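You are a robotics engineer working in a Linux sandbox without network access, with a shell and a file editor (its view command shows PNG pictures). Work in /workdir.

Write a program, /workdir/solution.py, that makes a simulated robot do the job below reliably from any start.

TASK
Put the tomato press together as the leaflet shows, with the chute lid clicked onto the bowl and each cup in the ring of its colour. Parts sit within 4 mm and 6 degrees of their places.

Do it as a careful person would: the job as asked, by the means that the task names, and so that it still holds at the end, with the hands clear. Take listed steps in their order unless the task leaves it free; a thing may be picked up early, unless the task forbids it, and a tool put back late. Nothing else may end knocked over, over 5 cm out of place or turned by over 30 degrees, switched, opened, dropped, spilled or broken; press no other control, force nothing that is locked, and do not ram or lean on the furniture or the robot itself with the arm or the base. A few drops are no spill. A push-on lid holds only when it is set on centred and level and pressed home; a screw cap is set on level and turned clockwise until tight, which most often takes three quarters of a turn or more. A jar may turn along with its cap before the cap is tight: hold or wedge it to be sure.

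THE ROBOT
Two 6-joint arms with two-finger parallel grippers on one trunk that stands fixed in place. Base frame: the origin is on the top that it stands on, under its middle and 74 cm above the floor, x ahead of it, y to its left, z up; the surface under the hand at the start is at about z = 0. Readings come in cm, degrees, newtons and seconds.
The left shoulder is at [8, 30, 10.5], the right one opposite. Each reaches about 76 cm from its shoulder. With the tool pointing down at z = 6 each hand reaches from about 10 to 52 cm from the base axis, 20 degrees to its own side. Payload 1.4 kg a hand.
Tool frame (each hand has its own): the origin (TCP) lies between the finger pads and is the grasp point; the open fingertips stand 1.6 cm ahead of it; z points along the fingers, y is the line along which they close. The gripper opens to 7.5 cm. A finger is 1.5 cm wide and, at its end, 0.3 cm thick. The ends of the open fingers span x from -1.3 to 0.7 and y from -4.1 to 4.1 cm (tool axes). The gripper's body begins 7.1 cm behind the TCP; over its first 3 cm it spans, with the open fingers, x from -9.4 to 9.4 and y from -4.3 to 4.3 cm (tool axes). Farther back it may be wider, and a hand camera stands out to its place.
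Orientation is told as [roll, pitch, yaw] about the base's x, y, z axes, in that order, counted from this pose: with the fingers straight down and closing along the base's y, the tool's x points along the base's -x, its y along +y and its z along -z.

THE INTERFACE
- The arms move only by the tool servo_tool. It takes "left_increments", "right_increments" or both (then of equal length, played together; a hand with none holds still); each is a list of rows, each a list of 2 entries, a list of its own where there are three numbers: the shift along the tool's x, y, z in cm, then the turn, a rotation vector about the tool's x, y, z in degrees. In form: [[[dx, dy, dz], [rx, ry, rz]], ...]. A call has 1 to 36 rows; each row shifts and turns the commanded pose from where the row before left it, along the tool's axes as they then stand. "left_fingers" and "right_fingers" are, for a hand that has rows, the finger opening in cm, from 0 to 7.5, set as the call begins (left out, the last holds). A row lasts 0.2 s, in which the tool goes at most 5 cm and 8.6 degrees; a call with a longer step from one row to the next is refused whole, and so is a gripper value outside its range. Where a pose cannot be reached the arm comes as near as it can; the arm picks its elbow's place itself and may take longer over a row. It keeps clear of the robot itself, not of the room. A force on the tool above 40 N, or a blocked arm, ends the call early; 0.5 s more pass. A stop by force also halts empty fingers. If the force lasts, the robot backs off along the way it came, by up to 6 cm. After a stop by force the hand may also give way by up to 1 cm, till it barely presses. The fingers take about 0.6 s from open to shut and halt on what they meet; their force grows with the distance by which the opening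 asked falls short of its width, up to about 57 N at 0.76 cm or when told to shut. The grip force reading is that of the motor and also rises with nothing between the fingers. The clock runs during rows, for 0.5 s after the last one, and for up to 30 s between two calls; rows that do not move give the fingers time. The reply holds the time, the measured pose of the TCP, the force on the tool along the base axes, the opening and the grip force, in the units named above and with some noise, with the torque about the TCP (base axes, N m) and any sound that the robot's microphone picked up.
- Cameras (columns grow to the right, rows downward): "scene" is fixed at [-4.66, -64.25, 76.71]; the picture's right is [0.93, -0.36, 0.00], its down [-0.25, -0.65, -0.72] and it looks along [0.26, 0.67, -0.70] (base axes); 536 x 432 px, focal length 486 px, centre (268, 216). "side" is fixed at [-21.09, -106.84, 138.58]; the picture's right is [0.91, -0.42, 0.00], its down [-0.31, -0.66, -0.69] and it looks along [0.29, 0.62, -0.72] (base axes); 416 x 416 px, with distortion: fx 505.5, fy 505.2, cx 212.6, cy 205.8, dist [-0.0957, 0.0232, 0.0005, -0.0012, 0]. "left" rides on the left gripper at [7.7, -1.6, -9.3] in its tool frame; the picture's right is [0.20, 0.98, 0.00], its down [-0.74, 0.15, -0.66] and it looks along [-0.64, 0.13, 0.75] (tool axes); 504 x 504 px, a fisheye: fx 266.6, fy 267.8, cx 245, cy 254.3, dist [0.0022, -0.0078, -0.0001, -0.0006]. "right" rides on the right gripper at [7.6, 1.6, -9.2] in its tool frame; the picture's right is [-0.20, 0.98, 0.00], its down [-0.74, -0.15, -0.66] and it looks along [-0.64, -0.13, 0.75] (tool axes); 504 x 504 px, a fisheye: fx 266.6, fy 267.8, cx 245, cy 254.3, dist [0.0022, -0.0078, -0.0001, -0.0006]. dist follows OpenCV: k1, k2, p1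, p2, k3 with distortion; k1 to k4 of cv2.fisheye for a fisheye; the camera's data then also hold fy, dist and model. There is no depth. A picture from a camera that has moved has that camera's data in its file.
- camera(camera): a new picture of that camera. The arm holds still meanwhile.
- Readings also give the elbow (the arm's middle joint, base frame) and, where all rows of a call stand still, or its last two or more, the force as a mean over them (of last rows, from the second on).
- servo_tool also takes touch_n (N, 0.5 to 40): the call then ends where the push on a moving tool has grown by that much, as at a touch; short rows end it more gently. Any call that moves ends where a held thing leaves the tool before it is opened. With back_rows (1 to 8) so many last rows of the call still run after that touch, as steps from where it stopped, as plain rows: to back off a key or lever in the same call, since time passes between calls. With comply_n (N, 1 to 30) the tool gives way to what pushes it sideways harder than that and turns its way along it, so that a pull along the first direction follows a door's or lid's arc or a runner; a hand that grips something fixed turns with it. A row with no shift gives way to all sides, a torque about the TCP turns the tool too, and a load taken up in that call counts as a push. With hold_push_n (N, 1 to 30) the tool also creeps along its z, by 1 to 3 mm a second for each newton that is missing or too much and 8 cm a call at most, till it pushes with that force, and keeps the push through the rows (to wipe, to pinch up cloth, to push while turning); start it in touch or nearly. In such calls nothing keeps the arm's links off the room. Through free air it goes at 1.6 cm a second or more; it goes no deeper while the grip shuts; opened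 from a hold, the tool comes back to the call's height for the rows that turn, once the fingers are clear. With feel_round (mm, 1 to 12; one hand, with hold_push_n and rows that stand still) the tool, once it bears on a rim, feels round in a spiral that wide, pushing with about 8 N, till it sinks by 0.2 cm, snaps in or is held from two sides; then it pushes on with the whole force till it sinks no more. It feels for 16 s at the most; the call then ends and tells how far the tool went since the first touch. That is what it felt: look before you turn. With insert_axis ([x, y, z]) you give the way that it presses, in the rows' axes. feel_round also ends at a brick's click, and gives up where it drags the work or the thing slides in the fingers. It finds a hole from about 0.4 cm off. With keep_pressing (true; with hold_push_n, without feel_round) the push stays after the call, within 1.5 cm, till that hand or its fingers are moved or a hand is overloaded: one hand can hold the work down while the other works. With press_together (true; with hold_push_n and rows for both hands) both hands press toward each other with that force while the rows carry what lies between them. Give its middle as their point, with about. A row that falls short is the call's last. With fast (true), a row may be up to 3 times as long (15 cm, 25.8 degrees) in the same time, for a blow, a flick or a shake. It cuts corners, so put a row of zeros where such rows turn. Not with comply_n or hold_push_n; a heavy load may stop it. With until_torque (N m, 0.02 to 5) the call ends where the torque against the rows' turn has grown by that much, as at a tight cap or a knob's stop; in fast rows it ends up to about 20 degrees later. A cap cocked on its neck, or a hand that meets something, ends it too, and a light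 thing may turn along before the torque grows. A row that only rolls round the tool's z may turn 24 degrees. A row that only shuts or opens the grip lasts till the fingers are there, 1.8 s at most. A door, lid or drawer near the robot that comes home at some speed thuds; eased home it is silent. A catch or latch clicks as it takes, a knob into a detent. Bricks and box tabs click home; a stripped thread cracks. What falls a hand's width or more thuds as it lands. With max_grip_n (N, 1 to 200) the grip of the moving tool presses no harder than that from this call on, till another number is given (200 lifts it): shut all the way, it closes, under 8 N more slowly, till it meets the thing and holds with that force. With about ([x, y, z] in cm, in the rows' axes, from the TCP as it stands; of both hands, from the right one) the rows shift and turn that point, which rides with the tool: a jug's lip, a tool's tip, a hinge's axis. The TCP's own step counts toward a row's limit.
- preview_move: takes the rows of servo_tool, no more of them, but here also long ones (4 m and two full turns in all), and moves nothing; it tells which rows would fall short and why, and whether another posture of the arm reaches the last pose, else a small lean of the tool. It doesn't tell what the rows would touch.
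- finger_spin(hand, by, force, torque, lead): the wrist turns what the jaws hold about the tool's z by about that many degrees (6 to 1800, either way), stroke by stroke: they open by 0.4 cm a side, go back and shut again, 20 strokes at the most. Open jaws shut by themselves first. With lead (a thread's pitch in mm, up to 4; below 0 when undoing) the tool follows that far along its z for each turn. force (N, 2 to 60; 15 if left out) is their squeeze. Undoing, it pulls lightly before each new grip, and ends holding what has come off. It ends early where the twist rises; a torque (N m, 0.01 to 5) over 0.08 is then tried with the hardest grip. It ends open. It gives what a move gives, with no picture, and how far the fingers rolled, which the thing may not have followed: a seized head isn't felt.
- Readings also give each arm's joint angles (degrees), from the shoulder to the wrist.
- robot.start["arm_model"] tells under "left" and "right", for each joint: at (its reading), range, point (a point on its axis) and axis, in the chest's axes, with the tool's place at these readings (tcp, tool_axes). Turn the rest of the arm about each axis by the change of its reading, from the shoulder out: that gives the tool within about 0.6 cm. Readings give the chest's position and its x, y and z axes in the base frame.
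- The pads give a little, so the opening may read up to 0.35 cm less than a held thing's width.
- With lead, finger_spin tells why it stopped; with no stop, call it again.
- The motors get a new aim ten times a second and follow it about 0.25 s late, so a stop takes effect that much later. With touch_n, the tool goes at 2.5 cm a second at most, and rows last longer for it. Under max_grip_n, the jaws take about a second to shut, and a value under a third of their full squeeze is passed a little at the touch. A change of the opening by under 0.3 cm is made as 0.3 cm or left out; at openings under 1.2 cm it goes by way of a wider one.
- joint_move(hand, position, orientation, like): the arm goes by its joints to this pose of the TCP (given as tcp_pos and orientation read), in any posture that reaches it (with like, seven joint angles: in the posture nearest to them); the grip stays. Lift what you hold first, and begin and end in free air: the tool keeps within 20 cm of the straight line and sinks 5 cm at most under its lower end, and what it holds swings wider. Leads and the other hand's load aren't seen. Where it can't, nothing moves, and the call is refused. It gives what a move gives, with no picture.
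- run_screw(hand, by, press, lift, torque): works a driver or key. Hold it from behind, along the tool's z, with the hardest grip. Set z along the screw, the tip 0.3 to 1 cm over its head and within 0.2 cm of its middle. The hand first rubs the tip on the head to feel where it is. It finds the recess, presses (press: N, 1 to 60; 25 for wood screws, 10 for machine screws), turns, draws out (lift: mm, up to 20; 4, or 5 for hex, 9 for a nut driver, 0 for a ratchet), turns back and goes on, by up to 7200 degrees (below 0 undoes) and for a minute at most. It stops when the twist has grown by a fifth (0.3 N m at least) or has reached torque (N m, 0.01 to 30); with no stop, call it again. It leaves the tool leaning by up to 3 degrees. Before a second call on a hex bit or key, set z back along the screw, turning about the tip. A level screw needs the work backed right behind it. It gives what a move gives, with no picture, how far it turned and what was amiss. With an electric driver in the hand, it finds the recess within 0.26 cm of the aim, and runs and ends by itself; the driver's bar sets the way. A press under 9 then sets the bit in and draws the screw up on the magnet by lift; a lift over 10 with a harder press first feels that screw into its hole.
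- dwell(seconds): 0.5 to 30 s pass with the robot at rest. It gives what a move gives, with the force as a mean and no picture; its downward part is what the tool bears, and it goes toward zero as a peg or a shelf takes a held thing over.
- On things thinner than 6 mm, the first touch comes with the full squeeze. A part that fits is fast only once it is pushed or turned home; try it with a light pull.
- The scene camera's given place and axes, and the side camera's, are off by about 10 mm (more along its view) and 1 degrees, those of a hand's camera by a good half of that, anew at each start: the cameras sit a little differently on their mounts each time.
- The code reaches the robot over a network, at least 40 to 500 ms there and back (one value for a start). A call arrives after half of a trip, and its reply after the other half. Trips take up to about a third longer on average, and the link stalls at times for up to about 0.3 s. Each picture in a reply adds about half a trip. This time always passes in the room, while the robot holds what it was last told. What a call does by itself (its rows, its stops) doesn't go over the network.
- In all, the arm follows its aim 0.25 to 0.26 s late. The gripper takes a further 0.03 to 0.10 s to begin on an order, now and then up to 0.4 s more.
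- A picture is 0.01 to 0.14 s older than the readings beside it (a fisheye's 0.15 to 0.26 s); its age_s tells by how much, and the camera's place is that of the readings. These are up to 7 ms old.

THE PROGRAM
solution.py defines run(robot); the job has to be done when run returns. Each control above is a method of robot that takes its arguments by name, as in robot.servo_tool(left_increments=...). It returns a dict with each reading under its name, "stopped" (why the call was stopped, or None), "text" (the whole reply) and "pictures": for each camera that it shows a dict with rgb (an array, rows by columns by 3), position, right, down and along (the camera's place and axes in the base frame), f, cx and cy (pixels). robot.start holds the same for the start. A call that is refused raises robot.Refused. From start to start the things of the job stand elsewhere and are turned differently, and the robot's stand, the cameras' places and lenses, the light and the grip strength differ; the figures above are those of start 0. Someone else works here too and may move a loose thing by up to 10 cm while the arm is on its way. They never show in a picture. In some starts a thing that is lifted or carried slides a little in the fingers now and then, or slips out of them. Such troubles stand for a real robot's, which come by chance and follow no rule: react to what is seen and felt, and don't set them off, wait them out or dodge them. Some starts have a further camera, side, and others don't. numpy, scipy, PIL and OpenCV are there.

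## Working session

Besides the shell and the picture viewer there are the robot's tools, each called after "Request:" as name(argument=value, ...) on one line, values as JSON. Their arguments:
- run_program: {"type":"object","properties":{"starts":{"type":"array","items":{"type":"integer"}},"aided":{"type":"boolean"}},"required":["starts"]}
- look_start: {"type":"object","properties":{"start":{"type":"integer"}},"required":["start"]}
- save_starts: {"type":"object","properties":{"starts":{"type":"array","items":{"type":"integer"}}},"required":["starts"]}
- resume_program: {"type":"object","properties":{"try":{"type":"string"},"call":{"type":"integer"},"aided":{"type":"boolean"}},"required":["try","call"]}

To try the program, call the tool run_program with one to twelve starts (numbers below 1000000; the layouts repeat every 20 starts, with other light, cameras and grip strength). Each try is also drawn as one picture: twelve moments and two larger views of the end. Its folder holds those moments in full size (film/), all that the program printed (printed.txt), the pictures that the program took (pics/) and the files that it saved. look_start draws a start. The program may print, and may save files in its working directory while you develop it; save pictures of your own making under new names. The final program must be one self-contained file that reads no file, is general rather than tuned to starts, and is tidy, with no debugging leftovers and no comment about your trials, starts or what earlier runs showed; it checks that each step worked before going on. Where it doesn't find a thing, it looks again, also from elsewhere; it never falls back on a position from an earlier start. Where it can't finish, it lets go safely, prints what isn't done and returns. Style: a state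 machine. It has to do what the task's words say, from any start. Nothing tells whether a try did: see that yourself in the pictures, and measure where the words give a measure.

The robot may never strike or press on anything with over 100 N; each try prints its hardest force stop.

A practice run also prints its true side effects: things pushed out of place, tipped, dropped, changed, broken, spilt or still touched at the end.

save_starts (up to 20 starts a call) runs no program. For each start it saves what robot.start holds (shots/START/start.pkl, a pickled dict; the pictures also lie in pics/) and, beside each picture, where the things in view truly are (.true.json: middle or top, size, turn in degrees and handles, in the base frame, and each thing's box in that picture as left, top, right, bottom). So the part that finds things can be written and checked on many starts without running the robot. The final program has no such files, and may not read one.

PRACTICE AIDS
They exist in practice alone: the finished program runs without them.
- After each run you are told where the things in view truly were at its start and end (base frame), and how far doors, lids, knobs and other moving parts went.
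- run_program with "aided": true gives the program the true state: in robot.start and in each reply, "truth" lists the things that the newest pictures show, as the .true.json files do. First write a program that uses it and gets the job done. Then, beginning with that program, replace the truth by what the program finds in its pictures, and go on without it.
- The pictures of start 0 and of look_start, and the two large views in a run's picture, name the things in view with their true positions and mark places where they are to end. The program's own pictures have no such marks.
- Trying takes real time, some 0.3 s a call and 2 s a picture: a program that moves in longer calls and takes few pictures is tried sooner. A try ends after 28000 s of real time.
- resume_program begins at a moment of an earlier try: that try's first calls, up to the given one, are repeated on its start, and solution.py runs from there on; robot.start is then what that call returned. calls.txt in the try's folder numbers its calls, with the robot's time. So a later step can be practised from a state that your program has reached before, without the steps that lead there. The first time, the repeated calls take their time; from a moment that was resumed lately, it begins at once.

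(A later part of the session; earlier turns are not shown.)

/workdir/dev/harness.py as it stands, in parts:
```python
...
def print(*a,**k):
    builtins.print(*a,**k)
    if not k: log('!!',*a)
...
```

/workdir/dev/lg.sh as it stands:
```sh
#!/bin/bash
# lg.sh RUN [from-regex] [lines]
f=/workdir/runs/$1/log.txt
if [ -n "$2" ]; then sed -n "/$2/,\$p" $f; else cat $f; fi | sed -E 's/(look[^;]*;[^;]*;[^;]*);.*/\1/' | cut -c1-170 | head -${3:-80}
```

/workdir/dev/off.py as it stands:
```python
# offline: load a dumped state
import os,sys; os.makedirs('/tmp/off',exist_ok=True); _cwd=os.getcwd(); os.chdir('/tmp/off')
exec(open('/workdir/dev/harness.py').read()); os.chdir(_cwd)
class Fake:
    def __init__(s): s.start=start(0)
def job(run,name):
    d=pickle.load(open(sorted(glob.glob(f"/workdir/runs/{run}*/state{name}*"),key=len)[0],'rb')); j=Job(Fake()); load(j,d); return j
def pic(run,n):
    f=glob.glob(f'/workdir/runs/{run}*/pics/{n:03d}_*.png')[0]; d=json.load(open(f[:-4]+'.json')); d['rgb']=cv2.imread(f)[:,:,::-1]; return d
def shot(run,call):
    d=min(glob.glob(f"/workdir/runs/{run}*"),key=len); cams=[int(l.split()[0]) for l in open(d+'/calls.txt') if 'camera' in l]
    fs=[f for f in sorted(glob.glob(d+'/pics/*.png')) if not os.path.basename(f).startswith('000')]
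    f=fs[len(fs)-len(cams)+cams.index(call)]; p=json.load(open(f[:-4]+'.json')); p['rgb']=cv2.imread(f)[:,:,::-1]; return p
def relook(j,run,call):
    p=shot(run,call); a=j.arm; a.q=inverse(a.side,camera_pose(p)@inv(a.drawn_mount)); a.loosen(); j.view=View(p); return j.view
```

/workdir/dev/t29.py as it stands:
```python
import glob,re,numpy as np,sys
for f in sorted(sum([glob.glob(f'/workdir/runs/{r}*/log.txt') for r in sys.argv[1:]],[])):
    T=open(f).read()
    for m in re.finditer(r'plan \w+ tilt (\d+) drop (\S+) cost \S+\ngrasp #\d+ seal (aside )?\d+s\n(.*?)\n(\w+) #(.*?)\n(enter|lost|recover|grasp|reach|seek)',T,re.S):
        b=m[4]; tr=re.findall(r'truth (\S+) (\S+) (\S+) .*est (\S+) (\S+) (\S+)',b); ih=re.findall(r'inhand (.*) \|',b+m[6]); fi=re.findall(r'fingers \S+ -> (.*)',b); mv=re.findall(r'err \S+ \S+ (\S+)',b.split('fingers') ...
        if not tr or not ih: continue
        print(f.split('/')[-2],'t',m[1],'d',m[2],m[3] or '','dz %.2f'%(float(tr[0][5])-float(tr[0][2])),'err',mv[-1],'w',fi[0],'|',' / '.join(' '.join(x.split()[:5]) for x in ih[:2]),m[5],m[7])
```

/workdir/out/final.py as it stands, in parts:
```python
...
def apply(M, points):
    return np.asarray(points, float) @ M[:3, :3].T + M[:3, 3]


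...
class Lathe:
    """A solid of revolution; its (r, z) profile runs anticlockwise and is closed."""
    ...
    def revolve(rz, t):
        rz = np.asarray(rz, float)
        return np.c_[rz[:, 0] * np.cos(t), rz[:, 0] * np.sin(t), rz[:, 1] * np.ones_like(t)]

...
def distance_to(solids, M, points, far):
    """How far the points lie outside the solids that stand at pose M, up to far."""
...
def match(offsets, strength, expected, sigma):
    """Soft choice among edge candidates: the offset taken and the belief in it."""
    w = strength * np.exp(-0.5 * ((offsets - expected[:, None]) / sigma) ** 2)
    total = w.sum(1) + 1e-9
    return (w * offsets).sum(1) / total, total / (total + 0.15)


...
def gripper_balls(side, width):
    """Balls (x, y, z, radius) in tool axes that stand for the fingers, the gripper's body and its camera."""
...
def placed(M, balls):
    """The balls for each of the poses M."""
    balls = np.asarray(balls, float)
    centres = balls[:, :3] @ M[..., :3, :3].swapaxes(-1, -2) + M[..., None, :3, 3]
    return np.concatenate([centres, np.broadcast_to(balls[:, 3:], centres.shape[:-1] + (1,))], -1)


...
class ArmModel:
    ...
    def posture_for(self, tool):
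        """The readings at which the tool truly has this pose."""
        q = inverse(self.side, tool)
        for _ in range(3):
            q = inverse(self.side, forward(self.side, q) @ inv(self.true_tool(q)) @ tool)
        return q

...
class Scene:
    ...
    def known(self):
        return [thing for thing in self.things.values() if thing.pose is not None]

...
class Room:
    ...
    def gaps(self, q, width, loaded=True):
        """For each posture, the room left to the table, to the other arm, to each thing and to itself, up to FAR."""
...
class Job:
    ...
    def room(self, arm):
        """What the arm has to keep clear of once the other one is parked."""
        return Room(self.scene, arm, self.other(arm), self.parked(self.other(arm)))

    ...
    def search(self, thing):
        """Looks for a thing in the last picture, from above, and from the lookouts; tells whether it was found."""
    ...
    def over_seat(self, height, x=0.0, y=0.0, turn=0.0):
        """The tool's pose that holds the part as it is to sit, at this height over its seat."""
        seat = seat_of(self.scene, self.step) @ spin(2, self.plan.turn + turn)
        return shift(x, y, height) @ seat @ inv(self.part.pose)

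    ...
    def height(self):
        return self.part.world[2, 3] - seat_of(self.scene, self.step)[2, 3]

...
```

```bash
cd /workdir && python dev/t29.py 024; for r in 024_start39 024_start40; do echo == $r; dev/lg.sh $r '^grasp.*seal' 62 | grep -v -e '^ *plan' | cut -c1-170; done
```

```text
024_start38 t 14 d 0.5  dz -0.04 err 0.08 w 3.98 1.1 | 0.01 0.00 -0.08 -1.76 -0.07 / -0.00 -0.03 -0.08 -2.54 0.03 carry enter
024_start39 t 18 d 0.3  dz -0.01 err 0.06 w 3.97 7.4 | 0.02 -0.01 -0.13 -2.84 1.02 / 0.02 -0.01 -0.13 -2.84 1.02 carry lost
024_start39 t 18 d 0.3  dz -0.10 err -0.04 w 4.0 0.8 | 0.07 0.13 0.10 16.77 0.75 / 0.05 0.12 0.08 16.58 1.04 carry enter
024_start39 t 18 d 0.3  dz -0.11 err 0.16 w 4.0 0.2 | 0.01 0.04 -0.01 1.02 -3.02 / 0.02 0.04 -0.01 1.13 -3.17 carry enter
024_start40 t 14 d 0.5  dz 0.00 err 0.06 w 4.0 0.8 | -0.01 -0.11 -0.03 -2.31 0.83 / -0.01 -0.11 -0.03 -2.31 0.83 carry lost
024_start40 t 22 d 0.3  dz -0.01 err -0.17 w 4.0 0.1 | -0.15 -0.33 -1.20 5.08 38.56 lost seek
024_start40 t 22 d 0.3  dz -0.05 err -0.05 w 4.0 0.0 | -0.20 -0.43 -1.18 -2.79 41.72 lost seek
024_start40 t 22 d 0.3  dz -0.12 err -0.15 w 4.0 0.0 | 0.01 -0.41 -0.98 -3.28 40.23 lost seek
024_start40 t 22 d 1.1  dz -0.14 err 0.02 w 4.0 0.0 | -0.28 -0.49 -1.37 -2.27 42.83 lost seek
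024_start40 t 22 d 1.1  dz -0.12 err -0.08 w 4.0 0.0 | -0.32 -0.37 -1.11 -4.69 46.43 lost seek
024_start40 t 22 d 1.1  dz -0.13 err 0.13 w 4.0 0.1 | 0.22 -0.32 -1.63 -5.33 41.43 lost seek
024_start40 t 22 d 1.1  dz -0.14 err -0.09 w 4.0 0.1 | -0.07 -0.41 -1.04 -4.30 43.98 lost seek
024_start40 t 22 d 1.1  dz -0.14 err -0.07 w 4.0 0.1 | -0.19 -0.46 -1.28 -3.12 43.35 lost seek
024_start40 t 22 d 1.1  dz -0.14 err -0.02 w 4.0 0.1 | -0.26 -0.36 -1.31 -3.52 44.80 lost seek
024_start40 t 22 d 1.1  dz -0.14 err 0.03 w 4.0 0.1 | -0.27 -0.36 -1.19 -3.69 45.01 lost seek
024_start40 t 22 d 1.1  dz -0.13 err 0.00 w 4.0 0.1 | -0.11 -0.33 -1.17 -4.75 45.67 lost seek
024_start41 t 14 d 0.5  dz 0.01 err 0.01 w 3.79 1.8 | 0.06 0.17 0.01 0.05 0.53 / 0.07 0.21 -0.03 -0.37 0.43 carry enter
024_start42 t 18 d 0.3  dz -0.12 err 0.05 w 3.97 1.0 | 0.02 0.01 -0.12 1.67 -1.43 / 0.03 0.04 -0.11 1.96 -1.53 carry enter
024_start43 t 0 d 0.0 aside  dz -0.06 err -0.02 w 0.9 58.3 | -0.26 0.16 0.09 1.29 -2.97 / -0.30 0.22 -0.01 1.30 -2.58 carry enter
024_start43 t 11 d 0.3  dz -0.11 err 0.22 w 4.0 1.2 | -0.11 0.02 -0.22 -2.05 -1.95 / -0.11 0.02 -0.22 -2.05 -1.95 carry lost
024_start43 t 11 d 0.3  dz -0.17 err -0.03 w 4.0 1.2 | -0.09 0.09 -0.04 15.57 11.02 / -0.11 0.10 -0.06 15.96 10.86 carry enter
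024_start44 t 14 d 0.5  dz -0.06 err 0.09 w 3.97 1.5 | 0.03 -0.04 -0.07 -1.47 -1.75 / 0.05 -0.05 -0.06 -1.48 -2.17 carry enter
024_start45 t 0 d 0.0 aside  dz -0.05 err 0.02 w 0.87 54.6 | -0.17 0.12 0.21 -6.93 -3.27 / -0.16 0.12 0.21 -7.00 -3.82 carry enter
024_start45 t 14 d 0.5  dz -0.10 err 0.14 w 4.01 0.8 | 0.08 -0.02 -0.13 -0.25 -2.70 / 0.10 -0.02 -0.13 0.01 -3.10 carry enter
024_start48 t 18 d 0.3  dz -0.13 err 0.15 w 4.02 2.2 | 0.02 0.06 -0.16 -1.25 0.24 / 0.01 0.05 -0.17 -1.78 0.48 carry enter
024_start52 t 11 d 0.3  dz -0.12 err 0.15 w 3.72 1.5 | 0.10 0.10 -0.18 0.62 -2.51 / 0.13 0.14 -0.28 1.72 -2.66 carry enter
024_start53 t 22 d 0.3  dz -0.03 err 0.19 w 3.99 0.9 | -0.09 -0.15 -0.23 -1.13 1.09 / -0.11 -0.29 -0.63 -4.25 1.55 carry enter
024_start56 t 18 d 0.3  dz -0.02 err 0.03 w 4.03 1.4 | -0.01 -0.04 -0.03 2.18 0.50 / -0.02 -0.04 -0.04 2.47 0.47 carry enter
== 024_start39
grasp #87 seal 424s
    move#88 l n4 err 0.00 -0.07 0.04 dq 0.3 F [-1.1, 0.4, 3.1] w 5.54
  look20#89 l True seal 0.82/107 d0.15 a0.0; green cup 0.82/89 d0.06 a0.4; red cup 0.63/40 d0.06 a0.3
     truth -16.79 -6.64 1.00 [0.4, 1.6] tilt 0 yaw -89.0 | est -16.74 -6.71 0.99 yaw -98
    move#90 l n3 err -0.17 0.07 0.02 dq 0.3 F [0.9, -0.3, 2.8] w 5.54
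    move#91 l n2 err -0.03 -0.02 -0.05 dq 0.2 F [-5.7, 0.5, -1.7] w 5.54
    move#92 l n4 err -0.04 0.08 0.06 dq 0.3 F [-0.4, -0.2, 4.7] w 5.54 push 0.0
    fingers 4.00 -> 3.97 7.4
    move#94 l n5 err -0.18 -0.04 -0.04 dq 0.2 F [-0.6, -0.2, -2.2] w 4.03
  look21#95 l True seal 0.75/98 d0.20 a3.2; green cup 0.83/73 d0.03 a0.3; red cup 0.63/40 d0.03 a0.2
     inhand 0.02 -0.01 -0.13 -2.84 1.02 -0.31 | off seat -16.87 -6.78 -8.19 tilt 2.9 yaw -98.4
     truth -16.69 -6.64 2.70 [2.1, 3.3] tilt 0 yaw -93.0 | est -16.85 -6.79 2.81 yaw -98
carry #95 seal 450s
    move#96 l n32 err -0.02 -0.27 -0.08 dq 0.7 F [-5.7, 2.6, -3.2] w 4.0
  look22#97 l False seal 0.20/96 d0.05 a0.2 MISS; green cup 0.75/26 d0.22 a0.2; red cup 0.70/96 d0.13 a0.1
     inhand 0.02 -0.01 -0.13 -2.84 1.02 -0.31 | off seat 0.33 -0.19 6.93 tilt 0.7 yaw -29.9
     truth -15.17 -4.95 1.60 [0.2, 2.9] tilt 16 yaw -75.0 | est 0.33 -0.20 17.93 yaw -30
lost #97 seal 466s
!! seal: it left the fingers over its seat
release #97 seal 466s
    fingers 5.24 -> 5.28 0.0
    move#99 l n4 err 0.01 0.08 -0.04 dq 0.4 F [-5.5, 2.4, -4.5] w 5.28 push 0.0
check #99 seal 470s
  look23#100 l False seal 0.25/68 d0.08 a0.4 MISS; green cup 0.59/19 d0.27 a0.1; red cup 0.67/85 d0.09 a0.1
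     off seat -0.00 0.00 0.00 tilt 0.0 yaw -29.9
     truth -15.17 -4.95 1.60 [0.2, 2.9] tilt 16 yaw -75.0 | est -0.00 0.00 11.00 yaw -30
    move#101 l n4 err -0.03 -0.07 0.10 dq 0.4 F [-0.4, -0.7, -2.7] w 5.28
  look24#102 l False seal 0.25/84 d0.62 a1.2 MISS; base 0.66/76 d0.05 a0.2; bowl 0.77/232 d0.03 a0.1
     off seat -0.00 0.00 0.00 tilt 0.0 yaw -29.9
     truth -15.17 -4.95 1.60 [0.2, 2.9] tilt 16 yaw -75.0 | est -0.00 -0.00 11.00 yaw -30
!! seal: it isn't to be seen on its seat
seek #102 seal 480s
    find seal {'fallen': True} False 
    move#103 l n13 err 0.14 0.20 0.10 dq 2.1 F [1.3, 0.2, 2.7] w 5.28
  look25#104 l None green cup 0.68/75 d0.20 a0.3; red cup 0.75/61 d0.06 a0.2; base 0.71/212 d0.06 a0.2
     truth -15.17 -4.95 1.60 [0.2, 2.9] tilt 16 yaw -75.0 | est -0.05 -0.01 11.01 yaw -30
    find seal {'fallen': True} True 30.43 24.29 0.34 tilt 14
choose #104 seal 489s
reach #104 seal 490s
    move#105 l n18 err 0.06 -0.01 -0.02 dq 0.5 F [0.7, -1.8, 1.8] w 5.6
  look26#106 l True seal 0.78/53 d0.93 a13.8; seal 0.78/103 d0.74 a2.7; green cup 0.82/74 d0.06 a0.3
     truth -15.17 -4.95 1.60 [0.2, 2.9] tilt 16 yaw -75.0 | est -15.20 -4.94 1.50 yaw -98
grasp #106 seal 500s
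    move#107 l n3 err -0.11 0.07 0.09 dq 0.3 F [4.2, -0.9, 1.0] w 5.6
  look27#108 l True seal 0.78/100 d0.05 a0.2; green cup 0.82/69 d0.03 a0.3; base 0.74/169 d0.06 a0.2
     truth -15.17 -4.95 1.60 [0.2, 2.9] tilt 16 yaw -75.0 | est -15.20 -4.96 1.50 yaw -98
    move#109 l n3 err 0.10 -0.01 0.03 dq 0.3 F [-0.6, -0.3, 3.6] w 5.6
    move#110 l n4 err 0.09 0.02 -0.04 dq 0.4 F [-0.1, -0.2, 2.6] w 5.6 push 0.0
    fingers 4.00 -> 4.0 0.8
    move#112 l n5 err -0.05 0.02 -0.08 dq 0.3 F [-0.6, -1.3, -3.4] w 4.0
  look28#113 l True seal 0.74/91 d0.08 a1.7; green cup 0.82/67 d0.04 a0.2; base 0.74/168 d0.05 a0.2
     inhand 0.07 0.13 0.10 16.77 0.75 0.58 | off seat -15.08 -5.00 -7.62 tilt 16.6 yaw -97.2
     truth -15.27 -4.94 3.40 [2.1, 4.8] tilt 15 yaw -74.0 | est -15.25 -4.99 3.36 yaw -97
carry #113 seal 519s
!! seal: as it is held, it can't be set on its seat
set_down #113 seal 519s
carry #113 seal aside 519s
    move#114 l n34 err -0.36 -0.30 0.02 dq 1.2 F [-2.4, 0.3, 2.6] w 4.0
== 024_start40
grasp #84 seal 435s
    move#85 l n4 err -0.08 0.07 0.05 dq 0.6 F [0.5, 1.3, 3.1] w 5.5
  look20#86 l True seal 0.81/111 d0.16 a0.3; green cup 0.85/38 d0.07 a0.3; red cup 0.58/20 d0.06 a0.1
     truth -20.04 -11.42 1.00 [0.4, 1.6] tilt 0 yaw 0.0 | est -19.93 -11.62 1.00 yaw -88
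    move#87 l n2 err 0.06 0.07 -0.04 dq 0.2 F [0.3, 1.8, 2.9] w 5.5
    move#88 l n4 err -0.09 -0.07 0.06 dq 0.5 F [0.0, 2.6, 3.6] w 5.5 push 0.0
    fingers 4.00 -> 4.0 0.8
    move#90 l n5 err -0.13 0.09 -0.07 dq 0.4 F [0.5, -0.5, -2.9] w 4.0
  look21#91 l True seal 0.65/103 d0.09 a2.4; green cup 0.79/30 d0.07 a0.1; base 0.84/137 d0.16 a0.2
     inhand -0.01 -0.11 -0.03 -2.31 0.83 0.32 | off seat -19.91 -11.53 -8.18 tilt 2.6 yaw -87.5
     truth -19.93 -11.33 2.80 [2.1, 3.4] tilt 1 yaw -2.0 | est -19.89 -11.53 2.82 yaw -87
carry #91 seal 457s
    ## servo_tool {} heard: thud
    move#92 l n31 err -0.02 -0.28 -0.11 dq 0.6 F [-4.7, 3.5, -4.1] w 4.0
  look22#93 l False seal 0.18/101 d0.23 a0.5 MISS; green cup 0.75/23 d0.24 a0.2; red cup 0.65/96 d0.23 a0.2
     inhand -0.01 -0.11 -0.03 -2.31 0.83 0.32 | off seat 0.25 -0.13 6.87 tilt 0.4 yaw -19.9
     truth -12.45 -6.14 2.00 [-0.3, 4.4] tilt 41 yaw 33.0 | est 0.25 -0.13 17.87 yaw -20
lost #93 seal 475s
!! seal: it left the fingers over its seat
release #93 seal 475s
    fingers 5.24 -> 5.19 0.1
    move#95 l n4 err -0.02 -0.00 0.07 dq 0.4 F [-5.9, 4.9, -5.4] w 5.19 push 0.0
check #95 seal 479s
  look23#96 l False seal 0.33/59 d0.35 a1.3 MISS; green cup 0.54/18 d0.07 a0.0; red cup 0.67/89 d0.07 a0.1
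     off seat 0.00 0.00 0.00 tilt 0.0 yaw -19.9
     truth -12.45 -6.14 2.00 [-0.3, 4.4] tilt 41 yaw 33.0 | est -0.00 0.00 11.00 yaw -20
    move#97 l n4 err 0.01 -0.06 0.21 dq 0.5 F [-0.4, -0.8, -3.8] w 5.19
  look24#98 l False seal 0.20/51 d0.36 a1.1 MISS; red cup 0.58/14 d0.09 a0.1; base 0.69/69 d0.05 a0.2
     off seat 0.00 -0.00 0.00 tilt 0.0 yaw -19.9
     truth -12.45 -6.14 2.00 [-0.3, 4.4] tilt 41 yaw 33.0 | est 0.00 -0.00 11.00 yaw -20
!! seal: it isn't to be seen on its seat
seek #98 seal 489s
    find seal {'fallen': True} False 
    move#99 l n13 err 0.08 -0.11 -0.02 dq 0.4 F [3.2, 0.8, 3.6] w 5.19
  look25#100 l None green cup 0.70/77 d0.12 a0.1; red cup 0.76/63 d0.07 a0.2; base 0.70/216 d0.08 a0.1
     truth -12.45 -6.14 2.00 [-0.3, 4.4] tilt 41 yaw 33.0 | est -0.03 0.01 11.02 yaw -20
    find seal {'fallen': True} True 29.77 20.07 0.92 tilt 25
choose #100 seal 499s
reach #100 seal 500s
    move#101 l n21 err -0.12 -0.03 -0.04 dq 0.5 F [-0.3, -0.6, 2.7] w 5.5
  look26#102 l True seal 0.73/69 d0.62 a25.5; seal 0.79/104 d0.64 a14.7; green cup 0.85/70 d0.20 a0.4
     truth -12.45 -6.14 2.00 [-0.3, 4.4] tilt 41 yaw 33.0 | est -12.43 -6.30 1.99 yaw -102
grasp #102 seal 512s
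    move#103 l n3 err -0.05 -0.14 -0.01 dq 0.3 F [-0.3, 0.4, 1.9] w 5.5
  look27#104 l True seal 0.78/104 d0.16 a0.5; green cup 0.87/68 d0.05 a0.3; red cup 0.68/47 d0.11 a0.4
     truth -12.45 -6.14 2.00 [-0.3, 4.4] tilt 41 yaw 33.0 | est -12.40 -6.31 1.99 yaw -102
    move#105 l n2 err 0.03 0.01 0.15 dq 0.3 F [3.2, 1.1, 1.1] w 5.5
    move#106 l n4 err -0.02 0.14 -0.27 dq 0.5 F [0.6, -0.8, 2.8] w 5.5 push 0.0
    move#107 l n2 err -0.05 -0.02 -0.17 dq 0.4 F [-0.5, 1.7, -2.5] w 5.5
    fingers 4.00 -> 4.0 0.1
    move#109 l n5 err -0.01 0.11 -0.10 dq 0.2 F [-0.2, -1.6, -2.7] w 4.0
  look28#110 l True seal 0.70/106 d1.51 a3.2; green cup 0.82/64 d0.08 a0.1; red cup 0.68/36 d0.03 a0.2
     inhand -0.15 -0.33 -1.20 5.08 38.56 2.10 | off seat -12.70 -6.02 -8.52 tilt 38.1 yaw -100.6
     truth -12.46 -6.24 2.00 [-0.4, 4.5] tilt 44 yaw 31.0 | est -12.84 -6.36 2.35 yaw -101
lost #110 seal 535s
    fingers 5.54 -> 5.5 0.0
    find seal  False 
  look29#112 l None green cup 0.80/68 d0.04 a0.1; red cup 0.73/47 d0.03 a0.1; base 0.75/191 d0.03 a0.1
     truth -12.46 -6.24 2.00 [-0.4, 4.5] tilt 44 yaw 31.0 | est -12.71 -6.01 0.92 yaw -103
```

```bash
cd /workdir/dev && cat > t30.py <<'E'
import glob,re,numpy as np,sys
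for f in sorted(sum([glob.glob(f'/workdir/runs/{r}*/log.txt') for r in sys.argv[1:]],[])):
    st=part=''; last=None; out=[]; n=0
    for l in open(f):
        m=re.match(r'(\w+) #\d+ ?(.*) \d+s',l)
        if m:
            st,part=m[1],m[2]
            if st=='grasp': last=np.zeros(6); n+=1
            if st=='lost': out.append(f'LOST {part}')
        m=re.search(r'inhand (.*) \|',l)
        if m:
            v=np.array(m[1].split(),float); d=v-last; last=v
            if np.linalg.norm(d[:3])>(0.45 if st=='grasp' else 0.22) or np.linalg.norm(d[3:5])>(7 if st=='grasp' else 3): out.append(f'{part}/{st} {d[:3].round(2).tolist()} {d[3:].round().tolist()}')
    print(f.split('/')[-2],n,'; '.join(out)[:420])
E
python t30.py 019 022 024; grep -n "left the tool" ../runs/0{0,1}*/printed.txt | head -20
```

```text
019_start18 10 
019_start19 13 LOST seal; seal/carry [-0.01, -0.09, -0.51] [-1.0, 0.0, 4.0]; seal/enter [0.06, 0.27, -0.17] [3.0, -1.0, -0.0]
019_start21 13 
019_start25 11 
019_start7 10 
019_start9 11 seal/recover [0.12, 0.15, 0.0] [18.0, -12.0, -0.0]; LOST seal
022_start26 10 seal/carry [0.02, -0.01, -0.26] [-0.0, -1.0, 1.0]; seal/enter [-0.18, 0.14, -0.43] [2.0, 3.0, -0.0]
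022_start27 10 
022_start28 11 seal/grasp [-0.32, -0.51, -1.32] [-4.0, 3.0, -0.0]; LOST seal; lid/grasp [0.31, 0.01, -1.61] [-0.0, -1.0, -0.0]
022_start29 10 bowl/grasp [-0.03, -0.32, 0.33] [-2.0, -2.0, -3.0]
022_start30 10 
022_start31 10 sieve/carry [-0.55, -0.23, -0.22] [-1.0, 4.0, 0.0]
022_start32 10 
022_start33 10 
022_start34 10 
022_start35 10 seal/enter [0.0, 0.17, -0.08] [3.0, -0.0, -0.0]
022_start36 13 bowl/grasp [0.08, -0.35, -0.43] [-2.0, 0.0, 1.0]; LOST seal; sieve/carry [-0.16, -0.37, -0.35] [-2.0, 1.0, 0.0]
022_start37 10 
024_start38 10 
024_start39 13 LOST seal; seal/grasp [0.07, 0.13, 0.1] [17.0, 1.0, 1.0]; sieve/carry [-0.35, -0.16, -0.07] [-2.0, 3.0, 0.0]
024_start40 16 LOST seal; seal/grasp [-0.15, -0.33, -1.2] [5.0, 39.0, 2.0]; LOST seal; seal/grasp [-0.2, -0.43, -1.18] [-3.0, 42.0, -1.0]; LOST seal; seal/grasp [0.01, -0.41, -0.98] [-3.0, 40.0, -1.0]; LOST seal; seal/grasp [-0.28, -0.49, -1.37] [-2.0, 43.0, -0.0]; LOST seal; seal/grasp [-0.32, -0.37, -1.11] [-5.0, 46.0, -2.0]; LOST seal; seal/grasp [0.22, -0.32, -1.63] [-5.0, 41.0, -5.0]; LOST seal; seal/grasp [-0.07, -0.41, -1.04
024_start41 11 pusher/grasp [0.05, -0.04, -1.23] [-0.0, -1.0, 0.0]
024_start42 10 
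024_start43 12 LOST seal; seal/grasp [-0.09, 0.09, -0.04] [16.0, 11.0, 0.0]; LOST seal
024_start44 10 
024_start45 11 seal aside/grasp [-0.17, 0.12, 0.21] [-7.0, -3.0, 0.0]
024_start48 10 
024_start52 10 seal/enter [-0.22, -0.35, -0.38] [-3.0, 3.0, -0.0]
024_start53 10 seal/carry [-0.02, -0.14, -0.4] [-3.0, 0.0, 4.0]
024_start56 11 
../runs/014_start5/printed.txt:2:pusher: the arm was stopped: stopped in row 13 (left hand): the held thing left the tool; the commanded pose is now the measured one
../runs/015_start6/printed.txt:1:bowl: the arm was stopped: stopped in row 8 (left hand): the held thing left the tool; the commanded pose is now the measured one
../runs/015_start9/printed.txt:2:seal: the arm was stopped: stopped in row 9 (left hand): the held thing left the tool; the commanded pose is now the measured one
../runs/019_start9/printed.txt:2:seal: the arm was stopped: stopped in row 9 (left hand): the held thing left the tool; the commanded pose is now the measured one
```

```bash
cd /workdir && dev/lg.sh 024_start43 '^seek.*seal' 75 | grep -v -e '^ *plan' | cut -c1-150;  grep -n "truth" runs/024_start44/log.txt | sed -n 19,25p | cut -c1-150; dev/lg.sh 024_start41 '^enter.*funnel' 26 | cut -c1-150
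```

```text
seek #117 seal 566s
    find seal {'fallen': True} True 44.87 3.01 0.25 tilt 17
choose #117 seal 567s
reach #117 seal 568s
    move#118 l n13 err 0.30 -0.11 0.08 dq 1.1 F [-8.0, 6.8, -2.1] w 5.6
  look31#119 l True seal 0.71/66 d2.73 a17.4; seal 0.75/109 d0.44 a2.0; base 0.87/114 d0.10 a0.3
     truth 15.69 6.33 1.30 [-0.2, 2.8] tilt 20 yaw 112.0 | est 15.68 6.61 1.09 yaw -127
grasp #119 seal 576s
    move#120 l n4 err 0.10 -0.02 -0.07 dq 0.4 F [9.5, -5.4, 1.2] w 5.6
  look32#121 l True seal 0.78/108 d0.14 a0.3; base 0.91/107 d0.03 a0.1; lid 0.74/212 d0.03 a0.2
     truth 15.69 6.33 1.30 [-0.2, 2.8] tilt 20 yaw 112.0 | est 15.66 6.60 1.13 yaw -127
    move#122 l n2 err -0.03 0.08 -0.04 dq 0.2 F [7.9, -5.2, 1.3] w 5.6
    move#123 l n4 err -0.09 0.04 -0.03 dq 0.4 F [0.7, 0.2, 2.2] w 5.6 push 0.0
    fingers 4.00 -> 4.0 1.2
    move#125 l n5 err -0.10 0.08 0.01 dq 0.6 F [0.2, -0.6, -3.0] w 4.0
  look33#126 l True seal 0.73/104 d0.22 a2.3; base 0.90/112 d0.04 a0.2; lid 0.75/214 d0.05 a0.1
     inhand -0.09 0.09 -0.04 15.57 11.02 0.12 | off seat 15.76 6.42 -7.96 tilt 19.0 yaw -127.4
     truth 15.58 6.24 3.20 [1.7, 4.6] tilt 18 yaw 112.0 | est 15.57 6.44 3.01 yaw -127
carry #126 seal 596s
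    move#127 l n23 err 0.02 -0.05 -0.06 dq 0.3 F [-1.0, -0.4, 2.5] w 4.0
  look34#128 l True seal 0.71/101 d0.15 a0.5; green cup 0.70/54 d0.17 a0.2; red cup 0.67/84 d0.28 a0.4
     inhand -0.11 0.10 -0.06 15.96 10.86 0.25 | off seat 0.21 -0.16 6.94 tilt 0.4 yaw -149.7
     truth 0.20 -0.21 18.10 [17.4, 18.8] tilt 3 yaw 91.0 | est 0.20 -0.16 17.94 yaw -150
enter #128 seal 610s
    move#129 l n3 err 0.01 -0.12 -0.01 dq 0.4 F [4.6, -5.0, 2.8] w 4.0
    move#130 l n6 err -0.13 0.12 0.54 dq 0.7 F [3.9, -2.8, 5.6] w 4.31
  look35#131 l True seal 0.76/83 d0.07 a1.0; green cup 0.77/57 d0.19 a0.4; red cup 0.72/78 d0.18 a0.3
     inhand -0.07 0.11 -0.02 15.07 11.41 -1.00 | off seat -0.18 -0.19 2.69 tilt 1.6 yaw -151.4
     truth -0.20 -0.18 13.70 [13.0, 14.5] tilt 3 yaw 91.0 | est -0.18 -0.20 13.69 yaw -151
    move#132 l n3 err -0.07 0.32 0.72 dq 0.9 F [-5.6, 2.4, 1.3] w 4.31
    move#133 l n3 err -0.17 0.10 0.69 dq 0.9 F [-1.8, 2.5, 7.6] w 4.31
    move#134 l n3 err -0.05 0.26 0.65 dq 0.8 F [-0.8, -0.5, 9.1] w 4.31
    move#135 l n3 err -0.11 0.12 0.65 dq 0.8 F [-5.1, 2.9, 8.5] w 4.31
    move#136 l n3 err -0.04 0.27 0.62 dq 0.8 F [-2.3, 0.8, 10.6] w 4.31
    move#137 l n3 err -0.10 0.08 0.61 dq 0.7 F [-2.6, 1.6, 11.5] w 4.31
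    move#138 l n3 err -0.02 0.30 0.58 dq 0.7 F [-3.8, 1.0, 10.7] w 4.31
    move#139 l n3 err -0.09 0.09 0.55 dq 0.7 F [-3.9, 3.0, 10.1] w 4.31
lower #139 seal 650s
    move#140 l n5 err 0.00 0.18 1.25 dq 1.3 F [-1.1, 0.9, 17.8] w 4.31 push 0
    move#141 l n5 err 0.02 0.14 1.13 dq 1.5 F [-4.3, 3.0, 17.8] w 4.31 push 3
feel #141 seal 658s
    move#142 l n8 err -0.07 0.23 0.42 dq 0.9 F [-3.9, 2.5, 11.7] w 4.31 push 3
    move#143 l n8 err -0.19 0.19 0.38 dq 0.9 F [-4.4, 3.6, 9.9] w 4.31 push 3
    move#144 l n8 err -0.24 0.20 0.34 dq 0.8 F [-3.7, 1.3, 10.6] w 4.31 push 3
    move#145 l n8 err -0.33 0.22 0.31 dq 0.8 F [-5.2, 2.5, 8.9] w 4.31 push 3
!! seal: it doesn't go onto its seat
recover #145 seal 680s
    ## servo_tool {} stopped in row 10 (left hand): the held thing left the tool; the commanded pose is now the measured one
  look36#147 l False seal 0.20/100 d0.03 a0.0 MISS; green cup 0.65/55 d0.12 a0.3; red cup 0.68/77 d0.20 a0.3
     inhand -0.07 0.11 -0.02 15.07 11.41 -1.00 | off seat 0.07 0.34 5.19 tilt 1.5 yaw -149.6
     truth 0.01 0.01 11.10 [10.5, 11.7] tilt 0 yaw 86.0 | est 0.08 0.36 16.19 yaw -150
lost #147 seal 691s
!! seal: it left the fingers over its seat
release #147 seal 691s
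    fingers 5.24 -> 5.21 0.0
    move#149 l n4 err 0.53 -0.32 -1.47 dq 2.1 F [-5.1, 3.7, -4.6] w 5.21 push 0.0
check #149 seal 695s
  look37#150 l True seal 0.88/83 d0.18 a0.7; green cup 0.72/42 d0.06 a0.1; red cup 0.63/70 d0.11 a0.1
     off seat -0.03 0.06 -0.14 tilt 0.7 yaw -149.6
     truth 0.01 0.01 11.10 [10.5, 11.7] tilt 0 yaw 86.0 | est -0.03 0.05 10.86 yaw -150
choose #150 cage 698s
reach #150 cage 699s
    move#151 l n26 err 0.38 -0.16 -1.17 dq 2.1 F [4.8, 1.4, 1.9] w 2.21
  look38#152 l True cage 0.75/449 d0.14 a0.2; base 0.88/24 d0.02 a0.0; sieve 0.78/116 d0.14 a0.1
     truth -21.15 1.29 3.60 [0.4, 6.8] tilt 0 yaw 2.0 | est -21.14 1.00 3.59 yaw -58
grasp #152 cage 711s
    move#153 l n3 err 0.19 -0.11 -0.72 dq 1.5 F [3.7, 3.3, 0.7] w 2.21
  look39#154 l True cage 0.73/467 d0.10 a0.2; base 0.86/19 d0.08 a0.1; sieve 0.68/112 d0.06 a0.2
     truth -21.15 1.29 3.60 [0.4, 6.8] tilt 0 yaw 2.0 | est -21.14 1.01 3.59 yaw -58
    move#155 l n4 err 0.13 0.14 -0.49 dq 1.0 F [-0.2, -0.3, 2.0] w 2.21 push 0.0
156:     truth -26.57 -4.57 1.00 [0.4, 1.6] tilt 0 yaw -99.0 | est -26.61 -4.75 0.94 yaw -67
161:     truth -26.57 -4.57 1.00 [0.4, 1.6] tilt 0 yaw -99.0 | est -26.60 -4.77 0.94 yaw -67
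170:     truth -26.57 -4.57 3.10 [2.4, 3.7] tilt 0 yaw -98.0 | est -26.52 -4.67 2.98 yaw -67
175:     truth -0.09 0.21 17.50 [16.8, 18.1] tilt 1 yaw -121.0 | est 0.13 0.47 17.52 yaw -89
182:     truth -0.00 -0.20 13.20 [12.6, 13.9] tilt 2 yaw -121.0 | est 0.00 -0.30 13.17 yaw -90
196:     truth 0.00 0.00 11.10 [10.5, 11.7] tilt 0 yaw -121.0 | est -0.03 -0.02 10.99 yaw -90
202:     truth -21.05 4.54 3.60 [0.4, 6.8] tilt 0 yaw 2.0 | est -21.09 4.25 3.60 yaw -118
enter #238 funnel 1033s
    move#239 r n4 err 0.09 0.13 0.11 dq 0.4 F [2.3, 6.5, 4.2] w 0.15
  look59#240 r True funnel 0.74/145 d0.05 a0.1; bowl 0.72/81 d0.18 a0.1; lid 0.71/205 d0.15 a0.0
     inhand 0.12 0.07 0.10 0.40 0.21 0.07 | off seat 0.01 -0.12 2.16 tilt 0.4 yaw 70.3
     truth -0.18 0.12 26.60 [24.8, 28.5] tilt 0 yaw 75.0 | est -0.12 -0.02 26.61 yaw -60
    move#241 r n2 err -0.13 0.22 -0.13 dq 0.3 F [3.3, 3.6, 3.4] w 0.15
    move#242 r n2 err 0.17 -0.12 0.10 dq 0.4 F [0.2, 2.2, -2.4] w 0.15
    move#243 r n2 err 0.06 0.02 0.04 dq 0.1 F [-1.0, -4.4, -2.6] w 0.15
lower #243 funnel 1048s
    move#244 r n6 err 0.05 -0.05 1.09 dq 0.8 F [2.4, 3.2, 4.6] w 0.15 push 0
    move#245 r n4 err 0.09 -0.09 0.89 dq 0.7 F [-0.6, 1.8, 9.7] w 0.15 push 3
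feel #245 funnel 1061s
    move#246 r n8 err 0.09 -0.06 0.28 dq 0.4 F [-3.4, -3.7, -0.2] w 0.15 push 3
    move#247 r n8 err 0.01 -0.09 0.27 dq 0.4 F [-4.5, -4.9, -1.6] w 0.15 push 3
    move#248 r n8 err -0.08 -0.10 0.25 dq 0.6 F [-5.3, -5.2, -0.7] w 0.15 push 3
    move#249 r n8 err -0.15 -0.09 0.28 dq 0.4 F [-5.6, -5.1, -2.1] w 0.15 push 3
!! funnel: it doesn't go onto its seat
recover #249 funnel 1099s
    move#250 r n6 err 0.07 -0.04 0.15 dq 0.2 F [-2.8, -4.2, -5.1] w 0.15 push 0.0
  look60#251 r True funnel 0.77/144 d0.01 a0.0; bowl 0.69/74 d0.14 a0.2; lid 0.73/230 d0.04 a0.2
     inhand 0.11 0.06 0.10 0.40 0.22 0.07 | off seat -0.52 -0.09 3.75 tilt 0.5 yaw 69.6
     truth 0.34 0.48 28.20 [26.4, 30.1] tilt 0 yaw 74.0 | est 0.26 0.36 28.22 yaw -61
carry #251 funnel 1106s
    move#252 r n2 err 0.03 0.04 0.15 dq 0.4 F [-1.2, -6.3, -5.6] w 0.15
  look61#253 r True funnel 0.78/143 d0.01 a0.0; bowl 0.72/74 d0.23 a0.1; lid 0.74/226 d0.07 a0.3
     inhand 0.11 0.06 0.10 0.40 0.22 0.07 | off seat -0.28 -0.02 3.72 tilt 0.3 yaw 69.8
```

```bash
cd /workdir/dev && export OMP_NUM_THREADS=1 OPENBLAS_NUM_THREADS=1 && cat > t31.py <<'E'
from off import *
j=job('024_start43','139_lower'); a=j.arm; R=j.room(a); print('drop',j.plan.drop,'height',j.height())
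names=['table','arm','mast']+[k.name for k in j.scene.known() if k.holder is not a]+['self']
for h in (4,3,2.7,2.4,2,1.8,1.1,.7,.3):
    q=a.posture_for(j.over_seat(h)); G=R.gaps(q[None],4.3,loaded=False)[0]; print(h,{n:round(float(x),2) for n,x in zip(names,G) if x<2})
B=gripper_balls(a.side,4.3); P=placed(a.world,B)
for n in('bowl','base'):
    t=j.scene.things[n]; d=distance_to(t.solids,t.world,P[:,:3],5)-P[:,3]; k=np.argsort(d)[:3]; print(n,B[k].round(1),d[k].round(2))
print('shaft tip in tool',apply(inv(a.world)@j.scene.base.world,np.array([[0,0,15.],[0,0,14.3]])).round(2))
b=j.scene.things['bowl']; print(apply(inv(a.world)@b.world,Lathe.revolve([[5.3,6.2]],np.linspace(0,2*np.pi,13))).round(1))
E
python t31.py; sed -n 72,84p ../src/d_parts.py
```

```text
drop 0.9 height 2.3539348865565586
4 {'base': 1.39, 'bowl': 1.08}
3 {'base': 1.38, 'bowl': 0.56}
2.7 {'base': 1.3, 'bowl': 0.51}
2.4 {'base': 1.1, 'bowl': 0.33}
2 {'base': 0.83, 'bowl': 0.1}
1.8 {'base': 0.72, 'bowl': -0.0}
1.1 {'base': 0.63, 'bowl': -0.03}
0.7 {'base': 0.63, 'bowl': -0.03}
0.3 {'base': 0.27, 'bowl': -0.24}
bowl [[-4.1 -3.3 -2.4  0. ]
 [ 0.7 -3.3 -2.4  0. ]
 [ 0.7 -3.8 -3.6  0. ]] [0.27 0.49 0.51]
base [[-0.1 -2.2  1.6  0. ]
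 [ 0.5 -2.2  1.6  0. ]
 [-0.7 -2.2  1.6  0. ]] [1.03 1.05 1.14]
shaft tip in tool [[-0.61  0.56 -0.18]
 [-0.5   0.33  0.47]]
[[-3.6 -3.4 -2.3]
 [-5.4 -1.6 -1.3]
 [-6.1  0.9 -0.4]
 [-5.3  3.4  0.4]
 [-3.3  5.3  0.7]
 [-0.7  6.   0.6]
 [ 1.9  5.4 -0.1]
 [ 3.8  3.6 -1. ]
 [ 4.4  1.1 -2. ]
 [ 3.6 -1.4 -2.8]
 [ 1.6 -3.3 -3.1]
 [-1.  -4.  -2.9]
 [-3.6 -3.4 -2.3]]
def finger_shape(width):
    """The gripper in tool axes at this opening; only the fingers' long edges and tips are drawn."""
    solids = [box((-9, 0.1), (-4.6, 4.6), (-20, -6.3), drawn=False)]
    for s in (-1, 1):
        tip, kink, knee = ([(x, s * (width / 2 + y), z) for x in xs for y in ys] for xs, ys, z in FINGER)
        for piece in (Hull(tip + kink), Hull(kink + knee)):
            piece.keep_edges((np.abs(piece.tangents[:, 2]) > 0.1) | (piece.points[:, 2] > 1))
            solids.append(piece)
        solids.append(box((-6, 0.7), (s * (width / 2 + 0.2), s * (width / 2 + 2.3)), (-7.5, -4.86), drawn=False))
    return solids


FINGER = (((0.48, -0.74), (0, 0.25), 1.6), ((0.65, -3.12), (0.07, 0.64), -1.25), ((0.7, -6.0), (0.23, 2.09), -4.85))
```

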